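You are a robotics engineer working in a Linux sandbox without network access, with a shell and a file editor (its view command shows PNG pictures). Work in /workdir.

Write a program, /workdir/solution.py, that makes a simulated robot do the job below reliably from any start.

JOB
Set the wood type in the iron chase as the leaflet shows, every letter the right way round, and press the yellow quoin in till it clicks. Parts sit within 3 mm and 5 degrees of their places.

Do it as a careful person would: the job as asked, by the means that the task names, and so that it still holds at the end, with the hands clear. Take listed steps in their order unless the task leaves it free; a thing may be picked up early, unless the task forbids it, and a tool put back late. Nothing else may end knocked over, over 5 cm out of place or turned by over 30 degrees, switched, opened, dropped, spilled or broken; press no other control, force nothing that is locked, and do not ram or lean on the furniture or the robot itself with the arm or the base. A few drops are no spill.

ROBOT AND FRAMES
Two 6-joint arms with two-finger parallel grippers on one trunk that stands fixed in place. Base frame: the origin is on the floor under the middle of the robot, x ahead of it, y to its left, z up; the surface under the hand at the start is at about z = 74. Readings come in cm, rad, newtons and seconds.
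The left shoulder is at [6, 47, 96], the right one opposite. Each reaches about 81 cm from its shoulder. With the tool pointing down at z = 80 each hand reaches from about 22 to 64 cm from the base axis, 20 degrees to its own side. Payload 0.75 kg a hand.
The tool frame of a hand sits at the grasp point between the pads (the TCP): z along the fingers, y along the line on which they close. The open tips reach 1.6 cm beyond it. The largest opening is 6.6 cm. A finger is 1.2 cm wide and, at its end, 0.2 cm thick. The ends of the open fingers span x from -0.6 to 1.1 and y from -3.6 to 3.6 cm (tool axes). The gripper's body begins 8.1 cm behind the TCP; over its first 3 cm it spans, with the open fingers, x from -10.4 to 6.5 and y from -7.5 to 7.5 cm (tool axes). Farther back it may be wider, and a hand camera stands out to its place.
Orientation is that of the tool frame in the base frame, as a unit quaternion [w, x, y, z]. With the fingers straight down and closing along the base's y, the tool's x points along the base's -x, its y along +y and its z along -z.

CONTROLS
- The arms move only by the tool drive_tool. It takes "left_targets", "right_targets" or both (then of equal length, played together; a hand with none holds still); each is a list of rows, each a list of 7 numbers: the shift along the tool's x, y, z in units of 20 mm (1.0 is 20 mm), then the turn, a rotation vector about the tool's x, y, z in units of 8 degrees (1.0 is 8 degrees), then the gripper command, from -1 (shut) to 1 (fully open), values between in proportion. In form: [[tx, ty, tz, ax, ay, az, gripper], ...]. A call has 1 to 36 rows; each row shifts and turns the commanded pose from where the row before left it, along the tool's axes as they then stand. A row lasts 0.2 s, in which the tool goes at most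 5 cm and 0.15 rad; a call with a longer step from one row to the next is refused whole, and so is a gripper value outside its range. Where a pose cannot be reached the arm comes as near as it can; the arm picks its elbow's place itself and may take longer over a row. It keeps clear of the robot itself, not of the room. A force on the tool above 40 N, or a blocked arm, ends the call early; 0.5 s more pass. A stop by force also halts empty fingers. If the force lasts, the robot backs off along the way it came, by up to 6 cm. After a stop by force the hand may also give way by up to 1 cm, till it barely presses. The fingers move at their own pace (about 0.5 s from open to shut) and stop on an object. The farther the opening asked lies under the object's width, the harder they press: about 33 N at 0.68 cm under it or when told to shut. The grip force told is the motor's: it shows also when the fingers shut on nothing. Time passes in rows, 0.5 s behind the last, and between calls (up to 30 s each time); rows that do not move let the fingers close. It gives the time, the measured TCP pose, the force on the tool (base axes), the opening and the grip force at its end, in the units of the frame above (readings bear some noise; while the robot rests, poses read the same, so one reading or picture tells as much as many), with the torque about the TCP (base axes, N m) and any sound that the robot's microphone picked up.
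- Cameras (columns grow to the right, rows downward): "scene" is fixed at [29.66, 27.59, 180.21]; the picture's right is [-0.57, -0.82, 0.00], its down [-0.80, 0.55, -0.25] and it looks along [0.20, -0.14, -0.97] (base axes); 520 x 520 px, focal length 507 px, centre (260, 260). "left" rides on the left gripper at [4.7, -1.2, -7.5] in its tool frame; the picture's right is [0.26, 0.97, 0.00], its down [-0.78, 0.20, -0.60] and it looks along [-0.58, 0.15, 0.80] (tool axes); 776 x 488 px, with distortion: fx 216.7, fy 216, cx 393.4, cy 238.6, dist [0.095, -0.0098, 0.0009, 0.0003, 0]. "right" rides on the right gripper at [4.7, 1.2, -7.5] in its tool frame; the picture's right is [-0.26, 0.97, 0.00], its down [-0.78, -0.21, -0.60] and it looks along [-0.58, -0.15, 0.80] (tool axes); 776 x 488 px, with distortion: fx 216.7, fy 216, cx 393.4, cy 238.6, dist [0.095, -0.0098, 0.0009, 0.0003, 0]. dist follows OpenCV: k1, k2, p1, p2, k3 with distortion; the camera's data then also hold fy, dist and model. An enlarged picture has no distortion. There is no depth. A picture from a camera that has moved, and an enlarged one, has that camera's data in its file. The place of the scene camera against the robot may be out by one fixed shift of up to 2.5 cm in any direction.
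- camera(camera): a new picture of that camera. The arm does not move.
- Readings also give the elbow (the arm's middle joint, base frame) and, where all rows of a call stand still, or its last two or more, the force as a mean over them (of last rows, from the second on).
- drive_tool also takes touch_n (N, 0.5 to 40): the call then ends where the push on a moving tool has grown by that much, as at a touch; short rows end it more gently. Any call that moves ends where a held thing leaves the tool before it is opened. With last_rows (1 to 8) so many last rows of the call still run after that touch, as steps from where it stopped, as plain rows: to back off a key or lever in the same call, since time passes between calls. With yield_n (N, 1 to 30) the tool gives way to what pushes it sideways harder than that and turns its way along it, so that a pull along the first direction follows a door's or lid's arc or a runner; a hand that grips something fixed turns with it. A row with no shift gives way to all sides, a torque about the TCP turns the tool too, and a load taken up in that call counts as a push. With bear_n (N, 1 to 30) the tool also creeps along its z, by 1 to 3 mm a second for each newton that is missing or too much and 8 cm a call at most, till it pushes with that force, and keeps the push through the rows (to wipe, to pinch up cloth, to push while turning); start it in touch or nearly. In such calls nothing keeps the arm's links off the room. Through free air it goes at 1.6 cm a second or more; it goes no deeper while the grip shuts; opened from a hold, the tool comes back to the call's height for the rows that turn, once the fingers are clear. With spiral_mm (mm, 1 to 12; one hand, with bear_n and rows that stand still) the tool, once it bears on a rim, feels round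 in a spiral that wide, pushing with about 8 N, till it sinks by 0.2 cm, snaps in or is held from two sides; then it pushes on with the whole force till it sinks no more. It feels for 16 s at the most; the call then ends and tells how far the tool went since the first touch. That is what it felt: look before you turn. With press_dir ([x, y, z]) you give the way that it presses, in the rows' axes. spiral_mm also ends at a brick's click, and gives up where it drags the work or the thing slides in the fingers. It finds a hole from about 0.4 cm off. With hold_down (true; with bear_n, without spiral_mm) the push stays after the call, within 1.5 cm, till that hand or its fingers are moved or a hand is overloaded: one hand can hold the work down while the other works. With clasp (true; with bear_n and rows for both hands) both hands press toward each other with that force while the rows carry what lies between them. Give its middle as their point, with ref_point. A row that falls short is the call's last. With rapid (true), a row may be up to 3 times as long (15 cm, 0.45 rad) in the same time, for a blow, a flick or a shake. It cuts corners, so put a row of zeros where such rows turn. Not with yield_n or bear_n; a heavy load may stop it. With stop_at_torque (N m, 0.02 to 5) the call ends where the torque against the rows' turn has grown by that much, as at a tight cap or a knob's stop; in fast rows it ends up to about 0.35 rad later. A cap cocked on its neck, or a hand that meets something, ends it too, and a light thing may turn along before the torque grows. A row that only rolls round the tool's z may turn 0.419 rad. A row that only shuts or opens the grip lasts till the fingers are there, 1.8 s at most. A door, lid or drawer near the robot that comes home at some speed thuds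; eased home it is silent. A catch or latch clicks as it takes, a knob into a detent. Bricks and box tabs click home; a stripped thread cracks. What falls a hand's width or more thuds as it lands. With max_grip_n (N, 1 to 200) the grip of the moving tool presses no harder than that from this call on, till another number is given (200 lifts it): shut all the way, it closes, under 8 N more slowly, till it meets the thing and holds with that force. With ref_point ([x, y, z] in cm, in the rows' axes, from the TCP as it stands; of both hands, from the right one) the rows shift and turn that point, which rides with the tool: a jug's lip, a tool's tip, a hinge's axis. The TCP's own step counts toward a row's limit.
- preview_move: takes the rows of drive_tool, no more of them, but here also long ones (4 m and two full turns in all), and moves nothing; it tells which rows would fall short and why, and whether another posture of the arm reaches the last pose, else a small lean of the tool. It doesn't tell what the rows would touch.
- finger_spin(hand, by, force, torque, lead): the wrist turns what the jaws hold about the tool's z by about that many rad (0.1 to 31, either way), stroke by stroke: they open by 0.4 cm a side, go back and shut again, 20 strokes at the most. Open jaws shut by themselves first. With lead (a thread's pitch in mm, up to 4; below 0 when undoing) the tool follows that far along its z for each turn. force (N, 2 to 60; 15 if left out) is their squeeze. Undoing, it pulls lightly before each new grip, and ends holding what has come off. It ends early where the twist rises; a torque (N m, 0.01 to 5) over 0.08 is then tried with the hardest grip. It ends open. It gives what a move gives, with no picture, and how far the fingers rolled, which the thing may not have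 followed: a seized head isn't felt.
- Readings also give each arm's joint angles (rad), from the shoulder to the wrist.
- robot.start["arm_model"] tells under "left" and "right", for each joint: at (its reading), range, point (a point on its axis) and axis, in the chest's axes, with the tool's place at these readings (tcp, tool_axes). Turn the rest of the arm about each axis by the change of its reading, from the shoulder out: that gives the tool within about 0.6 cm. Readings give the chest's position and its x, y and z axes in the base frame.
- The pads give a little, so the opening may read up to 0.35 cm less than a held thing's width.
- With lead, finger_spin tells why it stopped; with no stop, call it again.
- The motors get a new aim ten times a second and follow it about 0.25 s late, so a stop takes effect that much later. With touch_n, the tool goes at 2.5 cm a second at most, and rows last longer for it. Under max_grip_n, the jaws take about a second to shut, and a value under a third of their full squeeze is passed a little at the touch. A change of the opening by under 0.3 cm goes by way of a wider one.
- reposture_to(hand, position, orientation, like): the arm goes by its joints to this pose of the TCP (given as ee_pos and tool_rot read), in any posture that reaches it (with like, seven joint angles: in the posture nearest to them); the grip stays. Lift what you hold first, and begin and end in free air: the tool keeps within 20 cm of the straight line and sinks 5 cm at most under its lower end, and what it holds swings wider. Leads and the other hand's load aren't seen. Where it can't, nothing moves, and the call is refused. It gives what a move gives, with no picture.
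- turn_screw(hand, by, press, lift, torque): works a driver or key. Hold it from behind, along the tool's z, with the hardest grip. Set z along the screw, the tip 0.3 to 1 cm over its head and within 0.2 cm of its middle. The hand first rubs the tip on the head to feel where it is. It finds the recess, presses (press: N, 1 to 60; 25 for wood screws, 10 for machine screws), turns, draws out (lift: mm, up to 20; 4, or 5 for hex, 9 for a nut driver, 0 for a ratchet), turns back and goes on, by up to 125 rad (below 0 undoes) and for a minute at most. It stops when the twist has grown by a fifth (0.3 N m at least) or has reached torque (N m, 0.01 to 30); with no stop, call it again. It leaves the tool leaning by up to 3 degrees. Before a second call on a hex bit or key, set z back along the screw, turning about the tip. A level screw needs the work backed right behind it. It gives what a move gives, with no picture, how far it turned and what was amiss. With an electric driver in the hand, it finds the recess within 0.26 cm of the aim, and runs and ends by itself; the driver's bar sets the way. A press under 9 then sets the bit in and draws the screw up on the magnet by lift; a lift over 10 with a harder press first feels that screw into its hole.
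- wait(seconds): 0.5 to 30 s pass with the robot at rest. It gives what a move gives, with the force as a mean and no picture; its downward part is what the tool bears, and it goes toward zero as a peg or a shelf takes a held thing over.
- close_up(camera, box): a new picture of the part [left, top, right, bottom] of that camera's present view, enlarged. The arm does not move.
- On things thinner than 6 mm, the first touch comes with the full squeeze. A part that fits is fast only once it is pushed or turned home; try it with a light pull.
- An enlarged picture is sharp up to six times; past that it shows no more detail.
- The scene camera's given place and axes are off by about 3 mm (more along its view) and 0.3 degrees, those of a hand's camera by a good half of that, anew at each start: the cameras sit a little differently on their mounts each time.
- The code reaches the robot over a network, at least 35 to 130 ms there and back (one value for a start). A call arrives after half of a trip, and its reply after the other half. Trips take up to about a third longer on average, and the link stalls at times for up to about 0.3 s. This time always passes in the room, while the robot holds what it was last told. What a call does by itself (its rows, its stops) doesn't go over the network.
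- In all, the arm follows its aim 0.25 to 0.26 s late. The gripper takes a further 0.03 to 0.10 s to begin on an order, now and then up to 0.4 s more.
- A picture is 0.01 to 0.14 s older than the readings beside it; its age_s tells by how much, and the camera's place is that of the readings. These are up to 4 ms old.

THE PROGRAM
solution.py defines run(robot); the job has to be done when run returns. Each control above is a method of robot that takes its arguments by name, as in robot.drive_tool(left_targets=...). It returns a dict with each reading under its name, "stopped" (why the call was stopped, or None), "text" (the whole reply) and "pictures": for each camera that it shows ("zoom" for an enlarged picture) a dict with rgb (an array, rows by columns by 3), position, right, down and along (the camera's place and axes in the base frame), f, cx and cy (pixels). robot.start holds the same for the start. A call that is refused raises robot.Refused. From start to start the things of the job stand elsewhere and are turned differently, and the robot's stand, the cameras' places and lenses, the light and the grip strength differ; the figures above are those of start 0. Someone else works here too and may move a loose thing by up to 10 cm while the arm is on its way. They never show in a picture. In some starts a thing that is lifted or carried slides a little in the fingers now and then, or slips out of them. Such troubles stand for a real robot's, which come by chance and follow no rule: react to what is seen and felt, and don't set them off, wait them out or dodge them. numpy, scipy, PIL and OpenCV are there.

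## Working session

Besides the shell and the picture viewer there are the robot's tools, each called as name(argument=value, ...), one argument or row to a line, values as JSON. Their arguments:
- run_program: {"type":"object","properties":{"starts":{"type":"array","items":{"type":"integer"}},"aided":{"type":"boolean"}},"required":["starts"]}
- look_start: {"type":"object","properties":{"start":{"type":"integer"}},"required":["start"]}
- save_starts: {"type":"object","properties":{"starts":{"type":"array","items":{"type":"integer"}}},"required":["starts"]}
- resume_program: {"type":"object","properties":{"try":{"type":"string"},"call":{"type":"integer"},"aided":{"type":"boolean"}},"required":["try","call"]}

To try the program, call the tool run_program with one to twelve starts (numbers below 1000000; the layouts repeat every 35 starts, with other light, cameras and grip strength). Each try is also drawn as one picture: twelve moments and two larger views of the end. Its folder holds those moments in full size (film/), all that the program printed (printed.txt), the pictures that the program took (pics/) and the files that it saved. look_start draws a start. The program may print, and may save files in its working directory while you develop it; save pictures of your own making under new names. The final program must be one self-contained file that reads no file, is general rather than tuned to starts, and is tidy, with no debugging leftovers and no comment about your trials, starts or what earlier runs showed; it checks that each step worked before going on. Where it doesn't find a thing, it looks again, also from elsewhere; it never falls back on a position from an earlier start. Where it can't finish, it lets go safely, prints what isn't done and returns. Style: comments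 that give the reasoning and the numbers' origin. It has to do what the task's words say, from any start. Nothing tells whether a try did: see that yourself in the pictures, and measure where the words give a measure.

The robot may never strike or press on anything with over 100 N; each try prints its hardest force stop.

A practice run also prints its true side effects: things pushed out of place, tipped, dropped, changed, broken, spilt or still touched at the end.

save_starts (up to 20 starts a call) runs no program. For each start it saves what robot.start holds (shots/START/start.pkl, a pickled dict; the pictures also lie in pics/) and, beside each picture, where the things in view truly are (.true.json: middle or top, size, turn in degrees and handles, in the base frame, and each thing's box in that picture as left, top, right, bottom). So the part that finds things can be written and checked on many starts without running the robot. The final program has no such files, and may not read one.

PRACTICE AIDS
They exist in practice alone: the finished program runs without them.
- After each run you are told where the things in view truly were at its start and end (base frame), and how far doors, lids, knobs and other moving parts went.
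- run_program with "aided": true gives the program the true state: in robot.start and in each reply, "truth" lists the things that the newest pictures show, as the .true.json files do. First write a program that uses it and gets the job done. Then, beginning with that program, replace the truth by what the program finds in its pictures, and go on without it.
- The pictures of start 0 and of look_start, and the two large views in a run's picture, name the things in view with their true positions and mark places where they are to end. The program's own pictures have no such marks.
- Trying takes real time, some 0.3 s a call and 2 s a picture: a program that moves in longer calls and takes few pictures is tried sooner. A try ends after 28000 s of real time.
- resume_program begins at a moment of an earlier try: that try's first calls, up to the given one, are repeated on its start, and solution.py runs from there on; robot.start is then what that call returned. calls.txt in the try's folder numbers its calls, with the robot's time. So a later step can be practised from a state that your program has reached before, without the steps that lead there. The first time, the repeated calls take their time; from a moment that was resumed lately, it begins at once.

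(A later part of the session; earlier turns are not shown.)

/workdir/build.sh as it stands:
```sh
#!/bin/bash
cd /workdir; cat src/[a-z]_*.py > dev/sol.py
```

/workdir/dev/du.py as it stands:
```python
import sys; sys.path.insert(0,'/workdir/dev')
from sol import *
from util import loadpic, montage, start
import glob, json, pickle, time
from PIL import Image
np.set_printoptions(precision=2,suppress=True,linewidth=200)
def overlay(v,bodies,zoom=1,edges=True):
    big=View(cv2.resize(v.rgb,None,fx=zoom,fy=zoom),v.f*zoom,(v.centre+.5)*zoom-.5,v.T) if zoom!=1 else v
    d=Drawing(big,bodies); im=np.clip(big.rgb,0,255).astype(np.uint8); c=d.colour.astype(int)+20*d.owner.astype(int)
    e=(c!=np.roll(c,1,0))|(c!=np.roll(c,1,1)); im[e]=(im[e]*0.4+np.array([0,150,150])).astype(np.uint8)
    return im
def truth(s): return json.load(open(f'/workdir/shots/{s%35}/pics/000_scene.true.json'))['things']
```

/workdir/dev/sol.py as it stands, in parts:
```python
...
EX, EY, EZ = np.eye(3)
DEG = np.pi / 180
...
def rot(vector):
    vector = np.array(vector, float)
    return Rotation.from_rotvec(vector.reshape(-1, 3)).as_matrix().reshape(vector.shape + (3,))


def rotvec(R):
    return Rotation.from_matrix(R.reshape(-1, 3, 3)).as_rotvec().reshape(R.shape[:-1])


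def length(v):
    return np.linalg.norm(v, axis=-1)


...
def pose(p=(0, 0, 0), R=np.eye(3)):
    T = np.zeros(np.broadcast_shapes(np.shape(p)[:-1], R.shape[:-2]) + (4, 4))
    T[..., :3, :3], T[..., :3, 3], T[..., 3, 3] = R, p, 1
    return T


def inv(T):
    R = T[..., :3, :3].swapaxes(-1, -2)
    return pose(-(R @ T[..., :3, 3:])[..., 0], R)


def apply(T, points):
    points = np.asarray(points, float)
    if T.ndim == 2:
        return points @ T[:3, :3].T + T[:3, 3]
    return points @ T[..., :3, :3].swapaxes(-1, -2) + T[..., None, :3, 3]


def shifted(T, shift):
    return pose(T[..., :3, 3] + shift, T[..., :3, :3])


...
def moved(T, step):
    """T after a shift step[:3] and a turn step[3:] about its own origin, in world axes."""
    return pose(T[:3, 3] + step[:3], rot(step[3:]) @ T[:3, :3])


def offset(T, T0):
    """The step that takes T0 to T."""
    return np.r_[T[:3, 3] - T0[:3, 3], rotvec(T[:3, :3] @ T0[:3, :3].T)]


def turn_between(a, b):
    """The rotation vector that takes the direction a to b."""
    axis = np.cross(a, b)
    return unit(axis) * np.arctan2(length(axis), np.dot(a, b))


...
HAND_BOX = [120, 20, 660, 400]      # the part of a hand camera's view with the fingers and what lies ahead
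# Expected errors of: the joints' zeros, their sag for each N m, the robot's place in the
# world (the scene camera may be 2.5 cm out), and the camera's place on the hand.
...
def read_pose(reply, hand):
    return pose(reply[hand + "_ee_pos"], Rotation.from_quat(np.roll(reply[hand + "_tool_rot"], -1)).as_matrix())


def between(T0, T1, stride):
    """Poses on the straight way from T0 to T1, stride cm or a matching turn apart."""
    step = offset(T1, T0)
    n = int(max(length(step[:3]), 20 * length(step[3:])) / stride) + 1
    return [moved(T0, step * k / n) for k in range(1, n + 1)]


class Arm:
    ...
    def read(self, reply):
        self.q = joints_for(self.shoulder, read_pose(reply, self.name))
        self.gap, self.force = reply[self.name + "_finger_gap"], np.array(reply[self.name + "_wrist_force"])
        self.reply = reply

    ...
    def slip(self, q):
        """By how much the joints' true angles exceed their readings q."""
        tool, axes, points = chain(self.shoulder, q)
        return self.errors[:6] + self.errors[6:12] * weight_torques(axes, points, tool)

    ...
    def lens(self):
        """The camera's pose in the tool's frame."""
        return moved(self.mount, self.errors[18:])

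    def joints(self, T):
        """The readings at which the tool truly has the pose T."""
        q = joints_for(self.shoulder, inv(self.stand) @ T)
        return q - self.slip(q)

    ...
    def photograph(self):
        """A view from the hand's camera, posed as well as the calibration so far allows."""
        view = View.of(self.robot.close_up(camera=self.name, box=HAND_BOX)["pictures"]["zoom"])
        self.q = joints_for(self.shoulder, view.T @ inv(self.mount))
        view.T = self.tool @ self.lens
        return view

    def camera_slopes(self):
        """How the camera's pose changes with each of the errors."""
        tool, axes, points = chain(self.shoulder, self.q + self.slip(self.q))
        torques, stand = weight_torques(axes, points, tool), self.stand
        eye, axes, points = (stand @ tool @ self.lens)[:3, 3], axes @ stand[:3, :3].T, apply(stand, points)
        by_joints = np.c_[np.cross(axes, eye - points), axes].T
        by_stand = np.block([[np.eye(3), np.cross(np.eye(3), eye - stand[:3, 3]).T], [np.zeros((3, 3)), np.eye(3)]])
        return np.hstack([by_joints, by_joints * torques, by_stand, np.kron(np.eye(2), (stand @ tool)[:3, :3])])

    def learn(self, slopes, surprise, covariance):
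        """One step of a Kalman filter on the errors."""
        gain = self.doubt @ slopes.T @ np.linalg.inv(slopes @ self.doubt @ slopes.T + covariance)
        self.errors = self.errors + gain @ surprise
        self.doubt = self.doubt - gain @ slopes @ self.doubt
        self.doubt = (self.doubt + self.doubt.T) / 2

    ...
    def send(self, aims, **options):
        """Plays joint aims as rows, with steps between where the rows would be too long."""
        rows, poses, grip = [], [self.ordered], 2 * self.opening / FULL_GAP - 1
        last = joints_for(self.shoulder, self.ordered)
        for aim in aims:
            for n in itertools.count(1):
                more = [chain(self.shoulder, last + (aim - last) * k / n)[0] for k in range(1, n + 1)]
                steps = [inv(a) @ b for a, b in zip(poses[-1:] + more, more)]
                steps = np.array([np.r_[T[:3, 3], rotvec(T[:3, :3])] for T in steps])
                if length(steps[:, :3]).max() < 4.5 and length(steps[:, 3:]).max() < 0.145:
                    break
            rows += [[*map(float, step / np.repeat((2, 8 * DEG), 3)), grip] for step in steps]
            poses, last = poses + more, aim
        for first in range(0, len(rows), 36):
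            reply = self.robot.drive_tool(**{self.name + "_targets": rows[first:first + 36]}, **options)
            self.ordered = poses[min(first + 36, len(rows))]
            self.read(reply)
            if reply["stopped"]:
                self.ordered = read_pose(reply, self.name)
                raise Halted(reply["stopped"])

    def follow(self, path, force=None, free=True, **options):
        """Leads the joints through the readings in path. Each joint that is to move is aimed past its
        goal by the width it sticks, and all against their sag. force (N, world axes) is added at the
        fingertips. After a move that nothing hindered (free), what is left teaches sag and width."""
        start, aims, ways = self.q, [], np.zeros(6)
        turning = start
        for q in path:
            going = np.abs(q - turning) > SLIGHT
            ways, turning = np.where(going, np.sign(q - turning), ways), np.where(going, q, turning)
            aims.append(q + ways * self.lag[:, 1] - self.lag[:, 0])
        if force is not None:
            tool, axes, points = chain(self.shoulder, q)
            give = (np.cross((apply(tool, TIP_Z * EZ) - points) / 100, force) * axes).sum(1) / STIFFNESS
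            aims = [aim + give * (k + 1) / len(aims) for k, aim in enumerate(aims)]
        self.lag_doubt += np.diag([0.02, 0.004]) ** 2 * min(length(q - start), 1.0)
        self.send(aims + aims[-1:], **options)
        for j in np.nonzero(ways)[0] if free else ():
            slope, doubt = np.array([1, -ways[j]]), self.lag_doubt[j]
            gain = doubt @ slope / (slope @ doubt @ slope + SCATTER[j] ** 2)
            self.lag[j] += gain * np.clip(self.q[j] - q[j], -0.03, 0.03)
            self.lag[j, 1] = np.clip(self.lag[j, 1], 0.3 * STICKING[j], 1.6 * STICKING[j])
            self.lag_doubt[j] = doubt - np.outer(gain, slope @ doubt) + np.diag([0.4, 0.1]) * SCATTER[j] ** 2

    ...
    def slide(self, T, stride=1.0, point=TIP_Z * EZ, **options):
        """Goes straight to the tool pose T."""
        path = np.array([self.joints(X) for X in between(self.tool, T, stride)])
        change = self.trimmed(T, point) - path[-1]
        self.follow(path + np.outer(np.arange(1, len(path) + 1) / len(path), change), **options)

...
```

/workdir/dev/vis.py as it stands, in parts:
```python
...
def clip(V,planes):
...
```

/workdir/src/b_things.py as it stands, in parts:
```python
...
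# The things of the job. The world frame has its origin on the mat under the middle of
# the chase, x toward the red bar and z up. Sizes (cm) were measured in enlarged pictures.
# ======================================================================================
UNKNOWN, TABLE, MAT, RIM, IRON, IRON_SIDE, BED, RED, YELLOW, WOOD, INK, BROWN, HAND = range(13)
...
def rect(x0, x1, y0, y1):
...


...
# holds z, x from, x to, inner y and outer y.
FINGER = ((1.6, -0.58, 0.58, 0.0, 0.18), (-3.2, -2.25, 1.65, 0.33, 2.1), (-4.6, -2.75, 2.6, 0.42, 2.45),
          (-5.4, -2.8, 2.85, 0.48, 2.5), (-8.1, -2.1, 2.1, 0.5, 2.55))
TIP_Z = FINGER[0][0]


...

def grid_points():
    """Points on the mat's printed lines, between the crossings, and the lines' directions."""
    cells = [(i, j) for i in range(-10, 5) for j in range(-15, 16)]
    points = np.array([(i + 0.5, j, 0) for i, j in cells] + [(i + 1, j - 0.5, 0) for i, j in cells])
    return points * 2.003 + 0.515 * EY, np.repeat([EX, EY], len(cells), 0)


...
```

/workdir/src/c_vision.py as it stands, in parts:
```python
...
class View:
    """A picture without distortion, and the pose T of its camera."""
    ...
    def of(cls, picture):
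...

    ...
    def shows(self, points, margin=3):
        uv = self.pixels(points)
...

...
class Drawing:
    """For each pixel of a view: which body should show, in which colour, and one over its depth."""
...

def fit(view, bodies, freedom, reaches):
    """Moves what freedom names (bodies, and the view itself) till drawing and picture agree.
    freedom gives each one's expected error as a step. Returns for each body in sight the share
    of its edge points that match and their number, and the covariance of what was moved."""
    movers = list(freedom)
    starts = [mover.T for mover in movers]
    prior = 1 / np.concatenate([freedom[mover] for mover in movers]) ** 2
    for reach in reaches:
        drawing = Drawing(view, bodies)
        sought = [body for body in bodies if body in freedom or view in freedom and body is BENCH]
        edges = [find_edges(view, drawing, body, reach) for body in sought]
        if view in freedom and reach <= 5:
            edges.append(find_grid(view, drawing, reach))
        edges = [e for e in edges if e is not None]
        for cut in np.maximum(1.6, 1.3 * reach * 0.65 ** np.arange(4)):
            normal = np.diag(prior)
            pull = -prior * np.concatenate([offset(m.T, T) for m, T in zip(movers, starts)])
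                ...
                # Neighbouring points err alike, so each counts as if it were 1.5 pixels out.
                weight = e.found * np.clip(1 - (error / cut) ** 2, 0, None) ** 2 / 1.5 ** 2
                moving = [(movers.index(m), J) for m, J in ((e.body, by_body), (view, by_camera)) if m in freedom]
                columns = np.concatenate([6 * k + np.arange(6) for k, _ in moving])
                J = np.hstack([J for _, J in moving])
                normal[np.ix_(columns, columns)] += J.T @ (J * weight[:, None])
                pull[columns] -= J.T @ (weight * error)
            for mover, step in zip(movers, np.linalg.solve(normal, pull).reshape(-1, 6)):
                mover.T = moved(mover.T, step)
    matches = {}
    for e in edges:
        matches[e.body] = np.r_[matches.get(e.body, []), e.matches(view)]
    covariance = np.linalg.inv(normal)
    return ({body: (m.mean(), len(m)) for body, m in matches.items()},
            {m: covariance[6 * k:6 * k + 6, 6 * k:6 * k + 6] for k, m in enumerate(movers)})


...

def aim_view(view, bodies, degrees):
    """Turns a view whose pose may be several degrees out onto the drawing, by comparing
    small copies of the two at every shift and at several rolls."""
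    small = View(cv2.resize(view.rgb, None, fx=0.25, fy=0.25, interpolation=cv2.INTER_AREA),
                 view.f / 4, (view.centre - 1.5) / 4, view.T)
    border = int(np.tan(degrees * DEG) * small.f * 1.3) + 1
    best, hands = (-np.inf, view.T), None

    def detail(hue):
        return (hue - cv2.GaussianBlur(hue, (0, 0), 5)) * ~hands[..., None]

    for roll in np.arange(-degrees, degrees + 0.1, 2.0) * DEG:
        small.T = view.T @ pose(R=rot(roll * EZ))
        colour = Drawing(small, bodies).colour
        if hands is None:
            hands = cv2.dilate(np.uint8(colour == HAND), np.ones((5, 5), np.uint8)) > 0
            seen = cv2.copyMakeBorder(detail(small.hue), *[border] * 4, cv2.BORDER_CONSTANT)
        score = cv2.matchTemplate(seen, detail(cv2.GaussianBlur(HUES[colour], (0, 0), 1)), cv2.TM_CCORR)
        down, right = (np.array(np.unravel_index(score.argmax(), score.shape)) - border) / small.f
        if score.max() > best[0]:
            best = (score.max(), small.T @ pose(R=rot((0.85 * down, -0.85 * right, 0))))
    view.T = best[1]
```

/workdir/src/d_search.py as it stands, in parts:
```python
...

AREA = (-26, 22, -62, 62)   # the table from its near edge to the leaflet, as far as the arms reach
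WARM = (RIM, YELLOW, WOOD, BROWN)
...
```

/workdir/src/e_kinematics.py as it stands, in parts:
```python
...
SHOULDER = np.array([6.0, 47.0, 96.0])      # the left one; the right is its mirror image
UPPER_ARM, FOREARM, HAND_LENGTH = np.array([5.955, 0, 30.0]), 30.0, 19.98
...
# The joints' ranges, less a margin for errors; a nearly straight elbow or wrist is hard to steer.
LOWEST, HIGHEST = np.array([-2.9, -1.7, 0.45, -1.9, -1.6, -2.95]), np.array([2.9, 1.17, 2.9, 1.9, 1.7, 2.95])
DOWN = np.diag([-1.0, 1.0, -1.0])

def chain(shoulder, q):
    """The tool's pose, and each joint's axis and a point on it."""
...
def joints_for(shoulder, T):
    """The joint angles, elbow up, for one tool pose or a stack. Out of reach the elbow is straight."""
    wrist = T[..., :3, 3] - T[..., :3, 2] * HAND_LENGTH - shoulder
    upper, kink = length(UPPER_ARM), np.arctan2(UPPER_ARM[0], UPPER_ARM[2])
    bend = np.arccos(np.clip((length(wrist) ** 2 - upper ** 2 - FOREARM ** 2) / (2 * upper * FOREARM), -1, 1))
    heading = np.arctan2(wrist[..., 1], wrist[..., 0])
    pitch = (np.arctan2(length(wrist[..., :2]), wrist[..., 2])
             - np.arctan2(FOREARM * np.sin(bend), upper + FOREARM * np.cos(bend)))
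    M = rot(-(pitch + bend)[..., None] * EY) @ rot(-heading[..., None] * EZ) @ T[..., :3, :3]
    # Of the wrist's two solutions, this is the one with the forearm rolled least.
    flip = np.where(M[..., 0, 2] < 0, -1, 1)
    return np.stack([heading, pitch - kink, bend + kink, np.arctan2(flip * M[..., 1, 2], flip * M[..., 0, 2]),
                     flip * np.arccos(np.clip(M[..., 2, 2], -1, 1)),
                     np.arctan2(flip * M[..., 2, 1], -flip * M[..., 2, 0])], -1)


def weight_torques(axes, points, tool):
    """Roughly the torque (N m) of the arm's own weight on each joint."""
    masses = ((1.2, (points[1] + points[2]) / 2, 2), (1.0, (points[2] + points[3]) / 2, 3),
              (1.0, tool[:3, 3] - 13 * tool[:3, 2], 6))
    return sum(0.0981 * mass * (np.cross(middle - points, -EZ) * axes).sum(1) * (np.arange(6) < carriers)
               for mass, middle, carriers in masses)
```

View /workdir/pics/a.png

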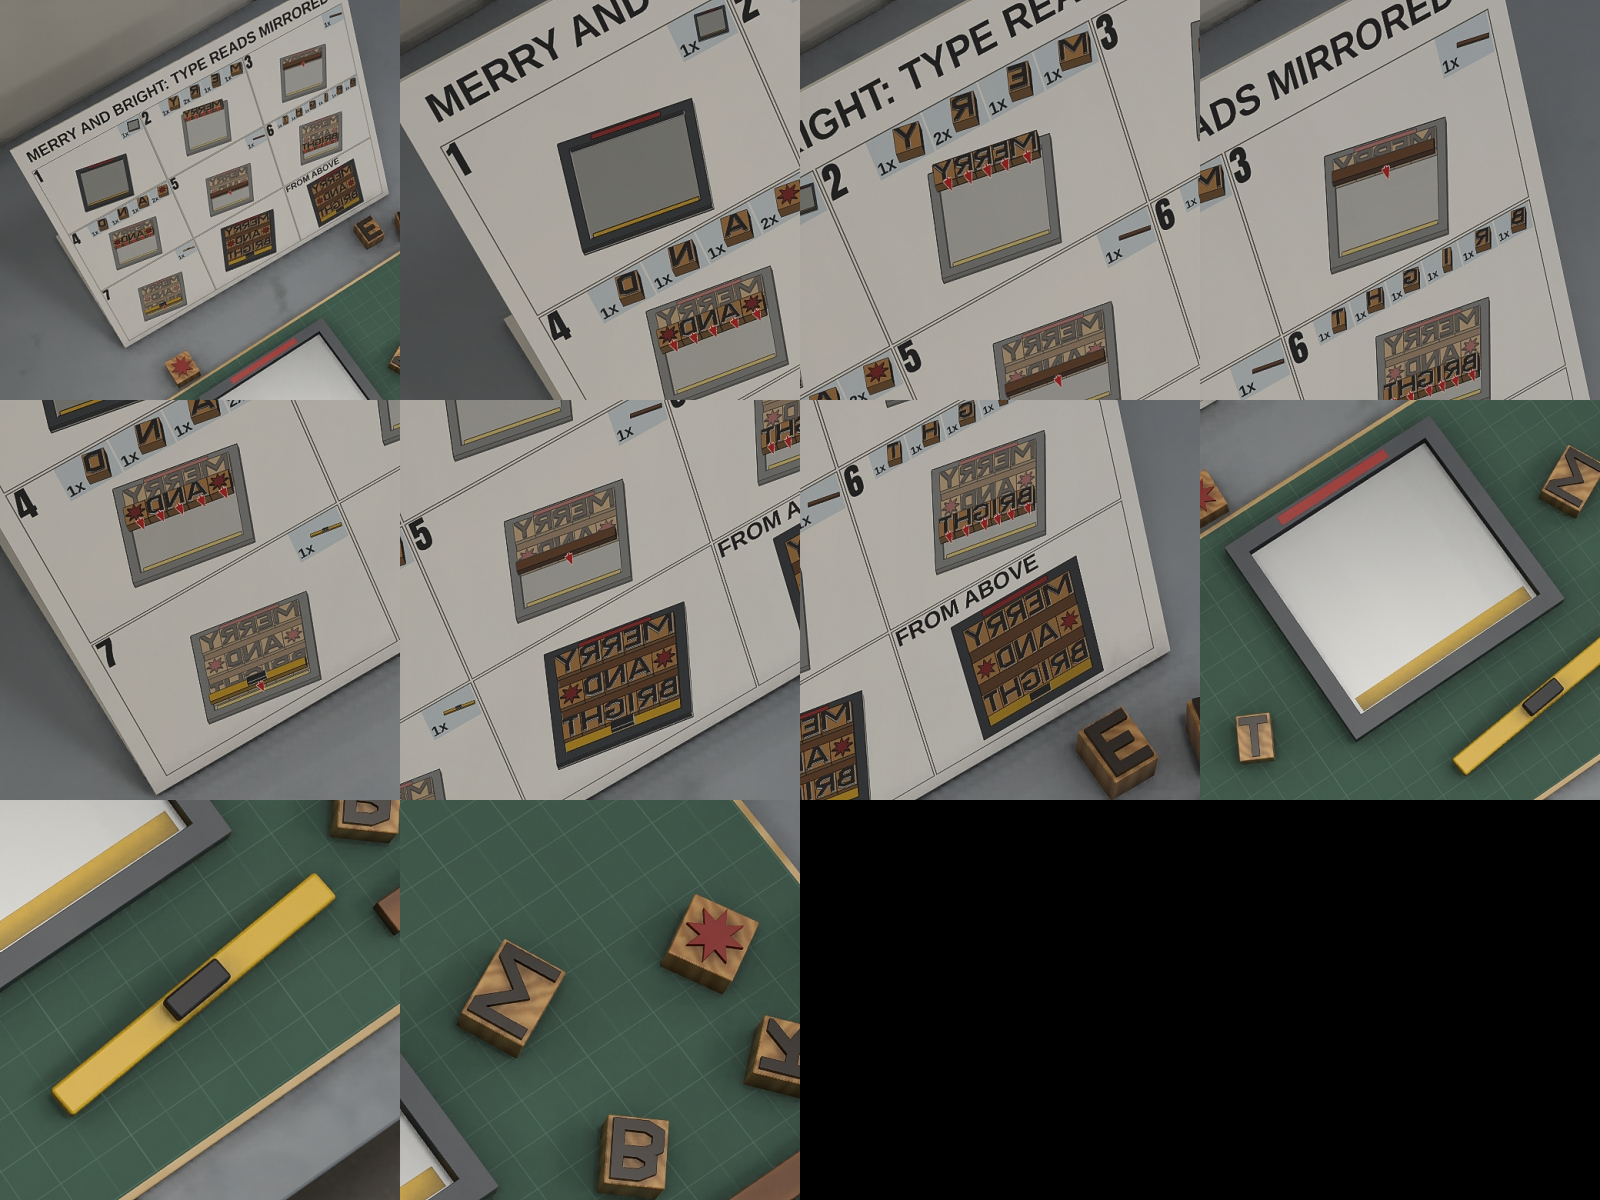

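```bash
cd /workdir; python3 - <<'E'
import re
def sub(f,a,b):
    s=open(f).read(); assert s.count(a)==1,(f,a,s.count(a)); open(f,'w').write(s.replace(a,b))
sub('src/b_things.py','''FINGER = ((1.6, -0.58, 0.58, 0.0, 0.18), (-3.2, -2.25, 1.65, 0.33, 2.1), (-4.6, -2.75, 2.6, 0.42, 2.45),
          (-5.4, -2.8, 2.85, 0.48, 2.5), (-8.1, -2.1, 2.1, 0.5, 2.55))
TIP_Z = FINGER[0][0]
''','''FINGER = ((1.68, -0.1, 0.94, 0.0, 0.15), (-3.15, -1.78, 1.94, 0.46, 2.17), (-4.6, -2.6, 2.6, 0.47, 2.45),
          (-5.4, -2.8, 2.85, 0.48, 2.5), (-8.1, -2.1, 2.1, 0.5, 2.55))
TIP, TIP_HALF = np.array([0.42, 0, 1.68]), 0.52      # between the fingers' ends; half their width
''')
sub('src/c_vision.py','''def fit(view, bodies, freedom, reaches):
    """Moves what freedom names (bodies, and the view itself) till drawing and picture agree.
    freedom gives each one's expected error as a step. Returns for each body in sight the share
    of its edge points that match and their number, and the covariance of what was moved."""
    movers = list(freedom)
    starts = [mover.T for mover in movers]
    prior = 1 / np.concatenate([freedom[mover] for mover in movers]) ** 2
    for reach in reaches:
''','''def fit(view, bodies, freedom, reaches, carried=()):
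    """Moves what freedom names (bodies, and the view itself with the bodies it carries) till drawing
    and picture agree. freedom gives each one's expected error as a step. Returns for each body in
    sight the share of its edge points that match and their number, and the movers' covariances."""
    movers = list(freedom)
    starts, seats = [mover.T for mover in movers], [inv(view.T) @ body.T for body in carried]
    prior = 1 / np.concatenate([freedom[mover] for mover in movers]) ** 2
    for reach in reaches:
''')
sub('src/c_vision.py','''                mover.T = moved(mover.T, step)
    matches = {}''','''                mover.T = moved(mover.T, step)
        for body, seat in zip(carried, seats):
            body.T = view.T @ seat
    matches = {}''')
sub('src/c_vision.py','''def aim_view(view, bodies, degrees):
    """Turns a view whose pose may be several degrees out onto the drawing, by comparing
    small copies of the two at every shift and at several rolls."""
    small = View(cv2.resize(view.rgb, None, fx=0.25, fy=0.25, interpolation=cv2.INTER_AREA),
                 view.f / 4, (view.centre - 1.5) / 4, view.T)
    border = int(np.tan(degrees * DEG) * small.f * 1.3) + 1
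    best, hands = (-np.inf, view.T), None

    def detail(hue):
        return (hue - cv2.GaussianBlur(hue, (0, 0), 5)) * ~hands[..., None]

    for roll in np.arange(-degrees, degrees + 0.1, 2.0) * DEG:
        small.T = view.T @ pose(R=rot(roll * EZ))
        colour = Drawing(small, bodies).colour
        if hands is None:
            hands = cv2.dilate(np.uint8(colour == HAND), np.ones((5, 5), np.uint8)) > 0
            seen = cv2.copyMakeBorder(detail(small.hue), *[border] * 4, cv2.BORDER_CONSTANT)
        score''','''def aim_view(view, bodies, carried, degrees):
    """Turns a view whose pose may be several degrees out onto the drawing, by comparing
    small copies of the two at every shift and at several rolls."""
    small = View(cv2.resize(view.rgb, None, fx=0.25, fy=0.25, interpolation=cv2.INTER_AREA),
                 view.f / 4, (view.centre - 1.5) / 4, view.T)
    hidden = cv2.dilate(np.uint8(Drawing(small, carried).owner >= 0), np.ones((5, 5), np.uint8)) > 0

    def detail(hue):
        return (hue - cv2.GaussianBlur(hue, (0, 0), 5)) * ~hidden[..., None]

    border, best = int(np.tan(degrees * DEG) * small.f * 1.3) + 1, (-np.inf, view.T)
    seen = cv2.copyMakeBorder(detail(small.hue), *[border] * 4, cv2.BORDER_CONSTANT)
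    for roll in np.linspace(-degrees, degrees, int(degrees) + 1) * DEG:
        small.T = view.T @ pose(R=rot(roll * EZ))
        colour = Drawing(small, bodies).colour
        score''')
sub('src/c_vision.py','''    view.T = best[1]
''','''    for body in carried:
        body.T = best[1] @ inv(view.T) @ body.T
    view.T = best[1]
''')
sub('src/d_search.py','AREA = (-26, 22, -62, 62)','AREA = (-26, 24, -66, 66)')
s=open('src/e_kinematics.py').read()
a=s.index('    M = rot(-(pitch + bend)'); b=s.index('def weight_torques')
s=s[:a]+'''    outward = np.stack([np.cos(heading), np.sin(heading), 0 * heading], -1)
    forearm = outward * np.sin(pitch + bend)[..., None] + EZ * np.cos(pitch + bend)[..., None]
    sideways = np.cross(EZ, outward)
    M = np.stack([np.cross(sideways, forearm), sideways, forearm], -2) @ T[..., :3, :3]
    return np.stack([heading, pitch - kink, bend + kink, np.arctan2(M[..., 1, 2], M[..., 0, 2]),
                     np.arccos(np.clip(M[..., 2, 2], -1, 1)), np.arctan2(M[..., 2, 1], -M[..., 2, 0])], -1)


'''+s[b:]
s=s.replace('np.array([-2.9, -1.7, 0.45, -1.9, -1.6, -2.95]), np.array([2.9, 1.17, 2.9, 1.9, 1.7, 2.95])','np.array([-2.9, -1.7, 0.42, -1.4, 0.2, -2.92]), np.array([2.9, 1.17, 2.9, 1.4, 1.7, 2.92])')
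open('src/e_kinematics.py','w').write(s)
E
cat > src/f_arm.py <<'E'

# ======================================================================================
# Driving an arm. Two things stand between an order and the fingertips. The joints stick
# within a band about their aim, which the readings show. And the fingertips aren't where
# they are read, which the hand's camera shows.
# ======================================================================================

STIFFNESS = np.array([80.0, 80.0, 80.0, 10.0, 10.0, 10.0])      # N m per rad
STICKING = np.array([4.5, 15.0, 7.0, 3.0, 3.0, 5.0]) * 1e-3     # half that band, in rad
SCATTER = np.array([1.2, 1.5, 5.0, 3.0, 4.0, 3.0]) * 1e-3       # of where a joint comes to rest
FULL_GAP = 6.6
HAND_BOX = [120, 20, 660, 360]      # the part of a hand camera's view with the fingers and what lies ahead
# Expected errors of: the joints' zeros, their sag for each N m, the robot's place in the
# world (the scene camera may be 2.5 cm out), and the camera's place on the hand.
EXPECTED = np.r_[0.015, 0.015, 0.02, 0.06, 0.04, 0.03, 1e-5, 1e-3, 2e-3, 3e-3, 3e-3, 1e-5,
                 1.5, 1.5, 0.5, 0.006, 0.006, 0.008, 0.2, 0.2, 0.2, 0.003, 0.003, 0.003]
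NO_FORCE = np.zeros(3)


class Setback(Exception):
    """A step didn't work, and the bench has to be looked over before the next."""


def read_pose(reply, hand):
    return pose(reply[hand + "_ee_pos"], Rotation.from_quat(np.roll(reply[hand + "_tool_rot"], -1)).as_matrix())


def between(T0, T1, stride):
    """Poses on the straight way from T0 to T1, stride cm or a matching turn apart."""
    step = offset(T1, T0)
    n = int(max(length(step[:3]), 20 * length(step[3:])) / stride) + 1
    return [moved(T0, step * k / n) for k in range(1, n + 1)]


class Arm:
    def __init__(self, robot, name):
        self.robot, self.name, self.side = robot, name, 1 if name == "left" else -1
        self.shoulder = SHOULDER * (1, self.side, 1)
        self.ordered = read_pose(robot.start, name)
        self.mount = inv(self.ordered) @ View.of(robot.start["pictures"][name]).T
        self.base, self.errors, self.doubt = pose(), np.zeros(24), np.diag(EXPECTED ** 2)
        self.lag = np.c_[np.array([0, 0.01, 0, 0, 0, 0]), STICKING]     # each joint's sag and width
        self.lag_doubt = np.array([np.diag([0.015, 0.15 * width]) ** 2 for width in STICKING])
        self.opening, self.force, self.parked = FULL_GAP, NO_FORCE, False
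        self.load, self.seat = None, None       # the part that is held, and its pose in the tool's frame
        self.read(robot.start)

    def read(self, reply):
        self.q = joints_for(self.shoulder, read_pose(reply, self.name))
        self.gap, self.reply = reply[self.name + "_finger_gap"], reply

    # ---- where the hand truly is -----------------------------------------------------

    def slip(self, q):
        """By how much the joints' true angles exceed their readings q."""
        tool, axes, points = chain(self.shoulder, q)
        return self.errors[:6] + self.errors[6:12] * weight_torques(axes, points, tool)

    @property
    def stand(self):
        return moved(self.base, self.errors[12:18])

    def tool_at(self, q):
        return self.stand @ chain(self.shoulder, q + self.slip(q))[0]

    @property
    def tool(self):
        return self.tool_at(self.q)

    @property
    def lens(self):
        """The camera's pose in the tool's frame."""
        return moved(self.mount, self.errors[18:])

    def joints(self, T):
        """The readings at which the tool truly has the pose T."""
        q = joints_for(self.shoulder, inv(self.stand) @ T)
        return q - self.slip(q)

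    def strain(self, T):
        """For each of these poses: 0 if it is easy to reach, up to 1 with the arm stretched, else infinite."""
        q = joints_for(self.shoulder, inv(self.stand) @ T)
        read = q - self.errors[:6]
        within = ((np.minimum(q, read) > LOWEST) & (np.maximum(q, read) < HIGHEST)).all(-1)
        return np.where(within, np.clip(1 - (q[..., 2] - LOWEST[2]) / 0.35, 0, 1) ** 2, np.inf)

    def photograph(self):
        """A view from the hand's camera, posed as well as the calibration so far allows."""
        view = View.of(self.robot.close_up(camera=self.name, box=HAND_BOX)["pictures"]["zoom"])
        self.q = joints_for(self.shoulder, view.T @ inv(self.mount))
        view.T = self.tool @ self.lens
        return view

    def camera_slopes(self):
        """How the camera's pose changes with each of the errors."""
        tool, axes, points = chain(self.shoulder, self.q + self.slip(self.q))
        torques, stand = weight_torques(axes, points, tool), self.stand
        eye, axes, points = (stand @ tool @ self.lens)[:3, 3], axes @ stand[:3, :3].T, apply(stand, points)
        by_joints = np.c_[np.cross(axes, eye - points), axes].T
        by_stand = np.block([[np.eye(3), np.cross(np.eye(3), eye - stand[:3, 3]).T], [np.zeros((3, 3)), np.eye(3)]])
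        return np.hstack([by_joints, by_joints * torques, by_stand, np.kron(np.eye(2), (stand @ tool)[:3, :3])])

    def learn(self, slopes, surprise, covariance):
        """One step of a Kalman filter on the errors."""
        gain = self.doubt @ slopes.T @ np.linalg.inv(slopes @ self.doubt @ slopes.T + covariance)
        self.errors = self.errors + gain @ surprise
        self.doubt = self.doubt - gain @ slopes @ self.doubt
        self.doubt = (self.doubt + self.doubt.T) / 2

    # ---- moving ----------------------------------------------------------------------

    def drive(self, rows, **options):
        grip = float(2 * self.opening / FULL_GAP - 1)
        rows = [[*map(float, row / np.repeat((2, 8 * DEG), 3)), grip] for row in rows]
        self.read(self.robot.drive_tool(**{self.name + "_targets": rows}, **options))
        if self.reply["stopped"]:
            self.ordered, self.force = read_pose(self.reply, self.name), NO_FORCE
            raise Setback(self.reply["stopped"])

    def grip(self, opening):
        self.opening = min(opening, FULL_GAP)
        self.drive([np.zeros(6)])

    def send(self, aims, **options):
        """Plays joint aims as rows, with steps between where the rows would be too long."""
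        rows, poses = [], [self.ordered]
        last = joints_for(self.shoulder, self.ordered)
        for aim in aims:
            for n in itertools.count(1):
                more = [chain(self.shoulder, last + (aim - last) * k / n)[0] for k in range(1, n + 1)]
                steps = [inv(a) @ b for a, b in zip(poses[-1:] + more, more)]
                steps = np.array([np.r_[T[:3, 3], rotvec(T[:3, :3])] for T in steps])
                if length(steps[:, :3]).max() < 4.5 and length(steps[:, 3:]).max() < 0.145:
                    break
            rows, poses, last = rows + list(steps), poses + more, aim
        for first in range(0, len(rows), 36):
            self.drive(rows[first:first + 36], **options)
            self.ordered = poses[min(first + 36, len(rows))]

    def follow(self, path, force=NO_FORCE, free=True, **options):
        """Leads the joints through the readings in path. Each joint that is to move is aimed past its
        goal by the width it sticks, and all against their sag. The push at the fingertips changes to
        force (N) on the way. After a move that nothing hindered (free), what is left teaches sag and width."""
        start, aims, ways = self.q, [], np.zeros(6)
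        turning = start
        tool, axes, points = chain(self.shoulder, path[-1])
        give = np.cross(axes, (apply(tool, TIP) - points) / 100) @ self.stand[:3, :3].T / STIFFNESS[:, None]
        for k, q in enumerate(path):
            going = np.abs(q - turning) > 0.6 * SCATTER
            ways, turning = np.where(going, np.sign(q - turning), ways), np.where(going, q, turning)
            push = self.force + (force - self.force) * (k + 1) / len(path)
            aims.append(q + ways * self.lag[:, 1] - self.lag[:, 0] + give @ push)
            aims[-1][2] = max(aims[-1][2], STRAIGHT_ELBOW)
        self.lag_doubt += np.diag([0.02, 0.004]) ** 2 * min(length(q - start), 1.0)
        self.force, self.parked = np.array(force, float), False
        self.send(aims + aims[-1:], **options)
        for j in np.nonzero(ways)[0] if free and not self.force.any() else ():
            slope, doubt = np.array([1, -ways[j]]), self.lag_doubt[j]
            gain = doubt @ slope / (slope @ doubt @ slope + SCATTER[j] ** 2)
            self.lag[j] += gain * np.clip(self.q[j] - q[j], -0.03, 0.03)
            self.lag[j, 1] = np.clip(self.lag[j, 1], 0.3 * STICKING[j], 1.6 * STICKING[j])
            self.lag_doubt[j] = doubt - np.outer(gain, slope @ doubt) + np.diag([0.4, 0.1]) * SCATTER[j] ** 2

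    def path_through(self, poses):
        """Readings for a run of near poses, with the tool's roll kept from wrapping round."""
        path = np.unwrap([self.q] + [self.joints(T) for T in poses], axis=0)[1:]
        path[:, 5] = np.clip(path[:, 5], -3.0, 3.0)
        return path

    def slide(self, T, stride=0.6, **options):
        """Goes straight to the tool pose T."""
        self.follow(self.path_through(between(self.tool, T, stride)), **options)

    def miss(self, T):
        return apply(self.tool, TIP) - apply(T, TIP)

    def points(self):
        """The outline of the hand and its load, in the tool's frame."""
        hand = hand_points(max(self.gap, self.opening))
        return hand if self.load is None else np.vstack([hand, apply(self.seat, self.load.kind.corners)])

    def raised(self, T, floor):
        """T, lifted till all of the hand and its load is above floor."""
        return shifted(T, EZ * max(floor - apply(T, self.points())[:, 2].min(), 0))

    def travel(self, T, floor):
        """Rises above floor and crosses over to T. The wrist goes straight, which keeps it within reach,
        and the tool's roll goes the way that its range allows. The lowest point sinks no lower than
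        at either end, and all gives way to the leaflet."""
        start, outline = self.raised(self.tool, floor), self.points()
        path = list(self.path_through(between(self.tool, start, 1.2)))
        rolls = path[-1][5], self.joints(T)[5]
        heights = [apply(X, outline)[:, 2].min() for X in (start, T)]
        wrists = [apply(X, -HAND_LENGTH * EZ) for X in (start, T)]
        tilt = turn_between(start[:3, 2], T[:3, 2])
        n = int(max(length(wrists[1] - wrists[0]) / 2.5, length(tilt) / 0.08, abs(rolls[1] - rolls[0]) / 0.13)) + 3
        for share in (1 - np.cos(np.pi * np.arange(1, n + 1) / n)) / 2:
            X = pose(wrists[0] + (wrists[1] - wrists[0]) * share, rot(tilt * share) @ start[:3, :3])
            X = X @ pose(HAND_LENGTH * EZ)
            roll = rolls[0] + (rolls[1] - rolls[0]) * share
            X = X @ pose(R=rot(EZ * (roll - self.joints(X)[5])))
            x, y, z = apply(X, outline).T
            back = max((x - leaflet_front(y)).max(), 0)
            q = self.joints(shifted(X, (-back, 0, heights[0] + (heights[1] - heights[0]) * share - z.min())))
            path.append(np.r_[q[:5], roll])
        self.follow(path)

    def fixed_pose(self, x, y, z, heading):
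        """Readings for the fingers pointing down at a point of the base frame, mirrored for the right arm."""
        return joints_for(self.shoulder, pose((x, y * self.side, z), rot(EZ * heading * self.side) @ DOWN))

    def anchor(self):
        """Rows are relative, so the order has to be known: after a stop this sets it anew."""
        T = chain(self.shoulder, self.q - self.lag[:, 0])[0]
        self.read(self.robot.reposture_to(
            hand=self.name, position=T[:3, 3].tolist(), like=list(self.reply[self.name + "_joint angles"]),
            orientation=np.roll(Rotation.from_matrix(T[:3, :3]).as_quat(), 1).tolist()))
        self.ordered = T

    def park(self, floor=None):
        """Folds the arm beside the trunk, out of the scene camera's and the other arm's way."""
        if not self.parked:
            gate = self.fixed_pose(*GATE)
            if floor is not None:
                self.travel(self.tool_at(gate), floor)
            self.follow([gate, self.fixed_pose(*BERTH)])
            self.parked = True

    def unpark(self):
        if self.parked:
            self.follow([self.fixed_pose(*GATE)])
E
python3 - <<'E'
def sub(f,a,b):
    s=open(f).read(); assert s.count(a)==1,(f,a,s.count(a)); open(f,'w').write(s.replace(a,b))
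f='/workdir/src/f_arm.py'
sub(f,'NO_FORCE = np.zeros(3)\n','''NO_FORCE = np.zeros(3)
GATE, BERTH = (34, 26, 98, -0.7), (4, 24, 100, -1.65)   # an arm parks by way of the first at the second
''')
sub('/workdir/src/e_kinematics.py','DOWN = np.diag','STRAIGHT_ELBOW = 0.3\nDOWN = np.diag')
sub('/workdir/src/b_things.py','''def grid_points():''','''def hand_outline():
    """Points on the fingers' edges and on the rail, camera and bracket behind them, and for each
    point which way it goes as the fingers open."""
    points, sides = [], []
    for z in TIP[2] - np.array([0, 0.35, 0.7, 1.1, 1.6, 2.2, 3.0, 3.9, 4.8, 6.3, 7.1, 8.4]):
        x0, x1, inner, outer = (np.interp(-z, -np.array(FINGER)[:, 0], column) for column in np.array(FINGER).T[1:])
        for side in (1, -1):
            points += [(x, side * y, z) for x, y in rect(x0, x1, inner, outer) + [((x0 + x1) / 2, outer)]]
            sides += [side] * 5
    points += [(x, y, -8.1) for x in (-1.9, 1.9) for y in np.linspace(-7.5, 7.5, 9)]
    points += [(x, y, z) for x, z in ((4.7, -7.2), (6.5, -8.2), (6.5, -9.6), (-6.0, -9.4), (-8.1, -9.5),
                                      (-10.2, -9.75), (-11.4, -12.4)) for y in (-2.5, 0, 2.5)]
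    return np.array(points), np.outer(sides + [0] * (len(points) - len(sides)), EY / 2)


HAND_OUTLINE = hand_outline()


def hand_points(gap):
    return HAND_OUTLINE[0] + np.multiply.outer(gap, HAND_OUTLINE[1])


def leaflet_front(y):
    """The leaflet stands 19.5 cm behind the chase's middle and reaches 22 cm to each side."""
    return 19.0 + np.maximum(np.abs(y) - 23.0, 0) * 2


def grid_points():''')
E
cat > dev/v2.py <<'E'
from du import *
p,Ts=pickle.load(open('dev/static3.pkl','rb'))
for Tc,Tb in Ts: print(Tb[:3,3], rotvec(Tb[:3,:3])/DEG)
print(sorted({round(t['centre'][2],1) for s in range(35) for t in truth(s)}))
print([len(truth(s)) for s in range(35)])
E
./build.sh; python3 dev/v2.py
```

```text
[52.65  9.11 74.9 ] [0. 0. 0.]
[46.27  5.47 74.9 ] [0. 0. 0.]
[48.05 13.41 74.9 ] [0. 0. 0.]
[46.33  4.62 74.9 ] [0. 0. 0.]
[43.84 -0.33 74.9 ] [0. 0. 0.]
[49.3   3.01 74.9 ] [0. 0. 0.]
[42.8   2.24 74.9 ] [0. 0. 0.]
[ 44.71 -10.02  74.9 ] [0. 0. 0.]
[74.6, 74.8, 75.2, 75.3, 75.4, 75.5, 75.6, 75.7, 75.8, 75.9, 76.1]
[16, 16, 16, 16, 16, 16, 16, 16, 16, 16, 16, 16, 16, 16, 16, 16, 16, 16, 16, 16, 16, 16, 16, 16, 16, 16, 16, 16, 16, 16, 16, 16, 16, 16, 16]
```

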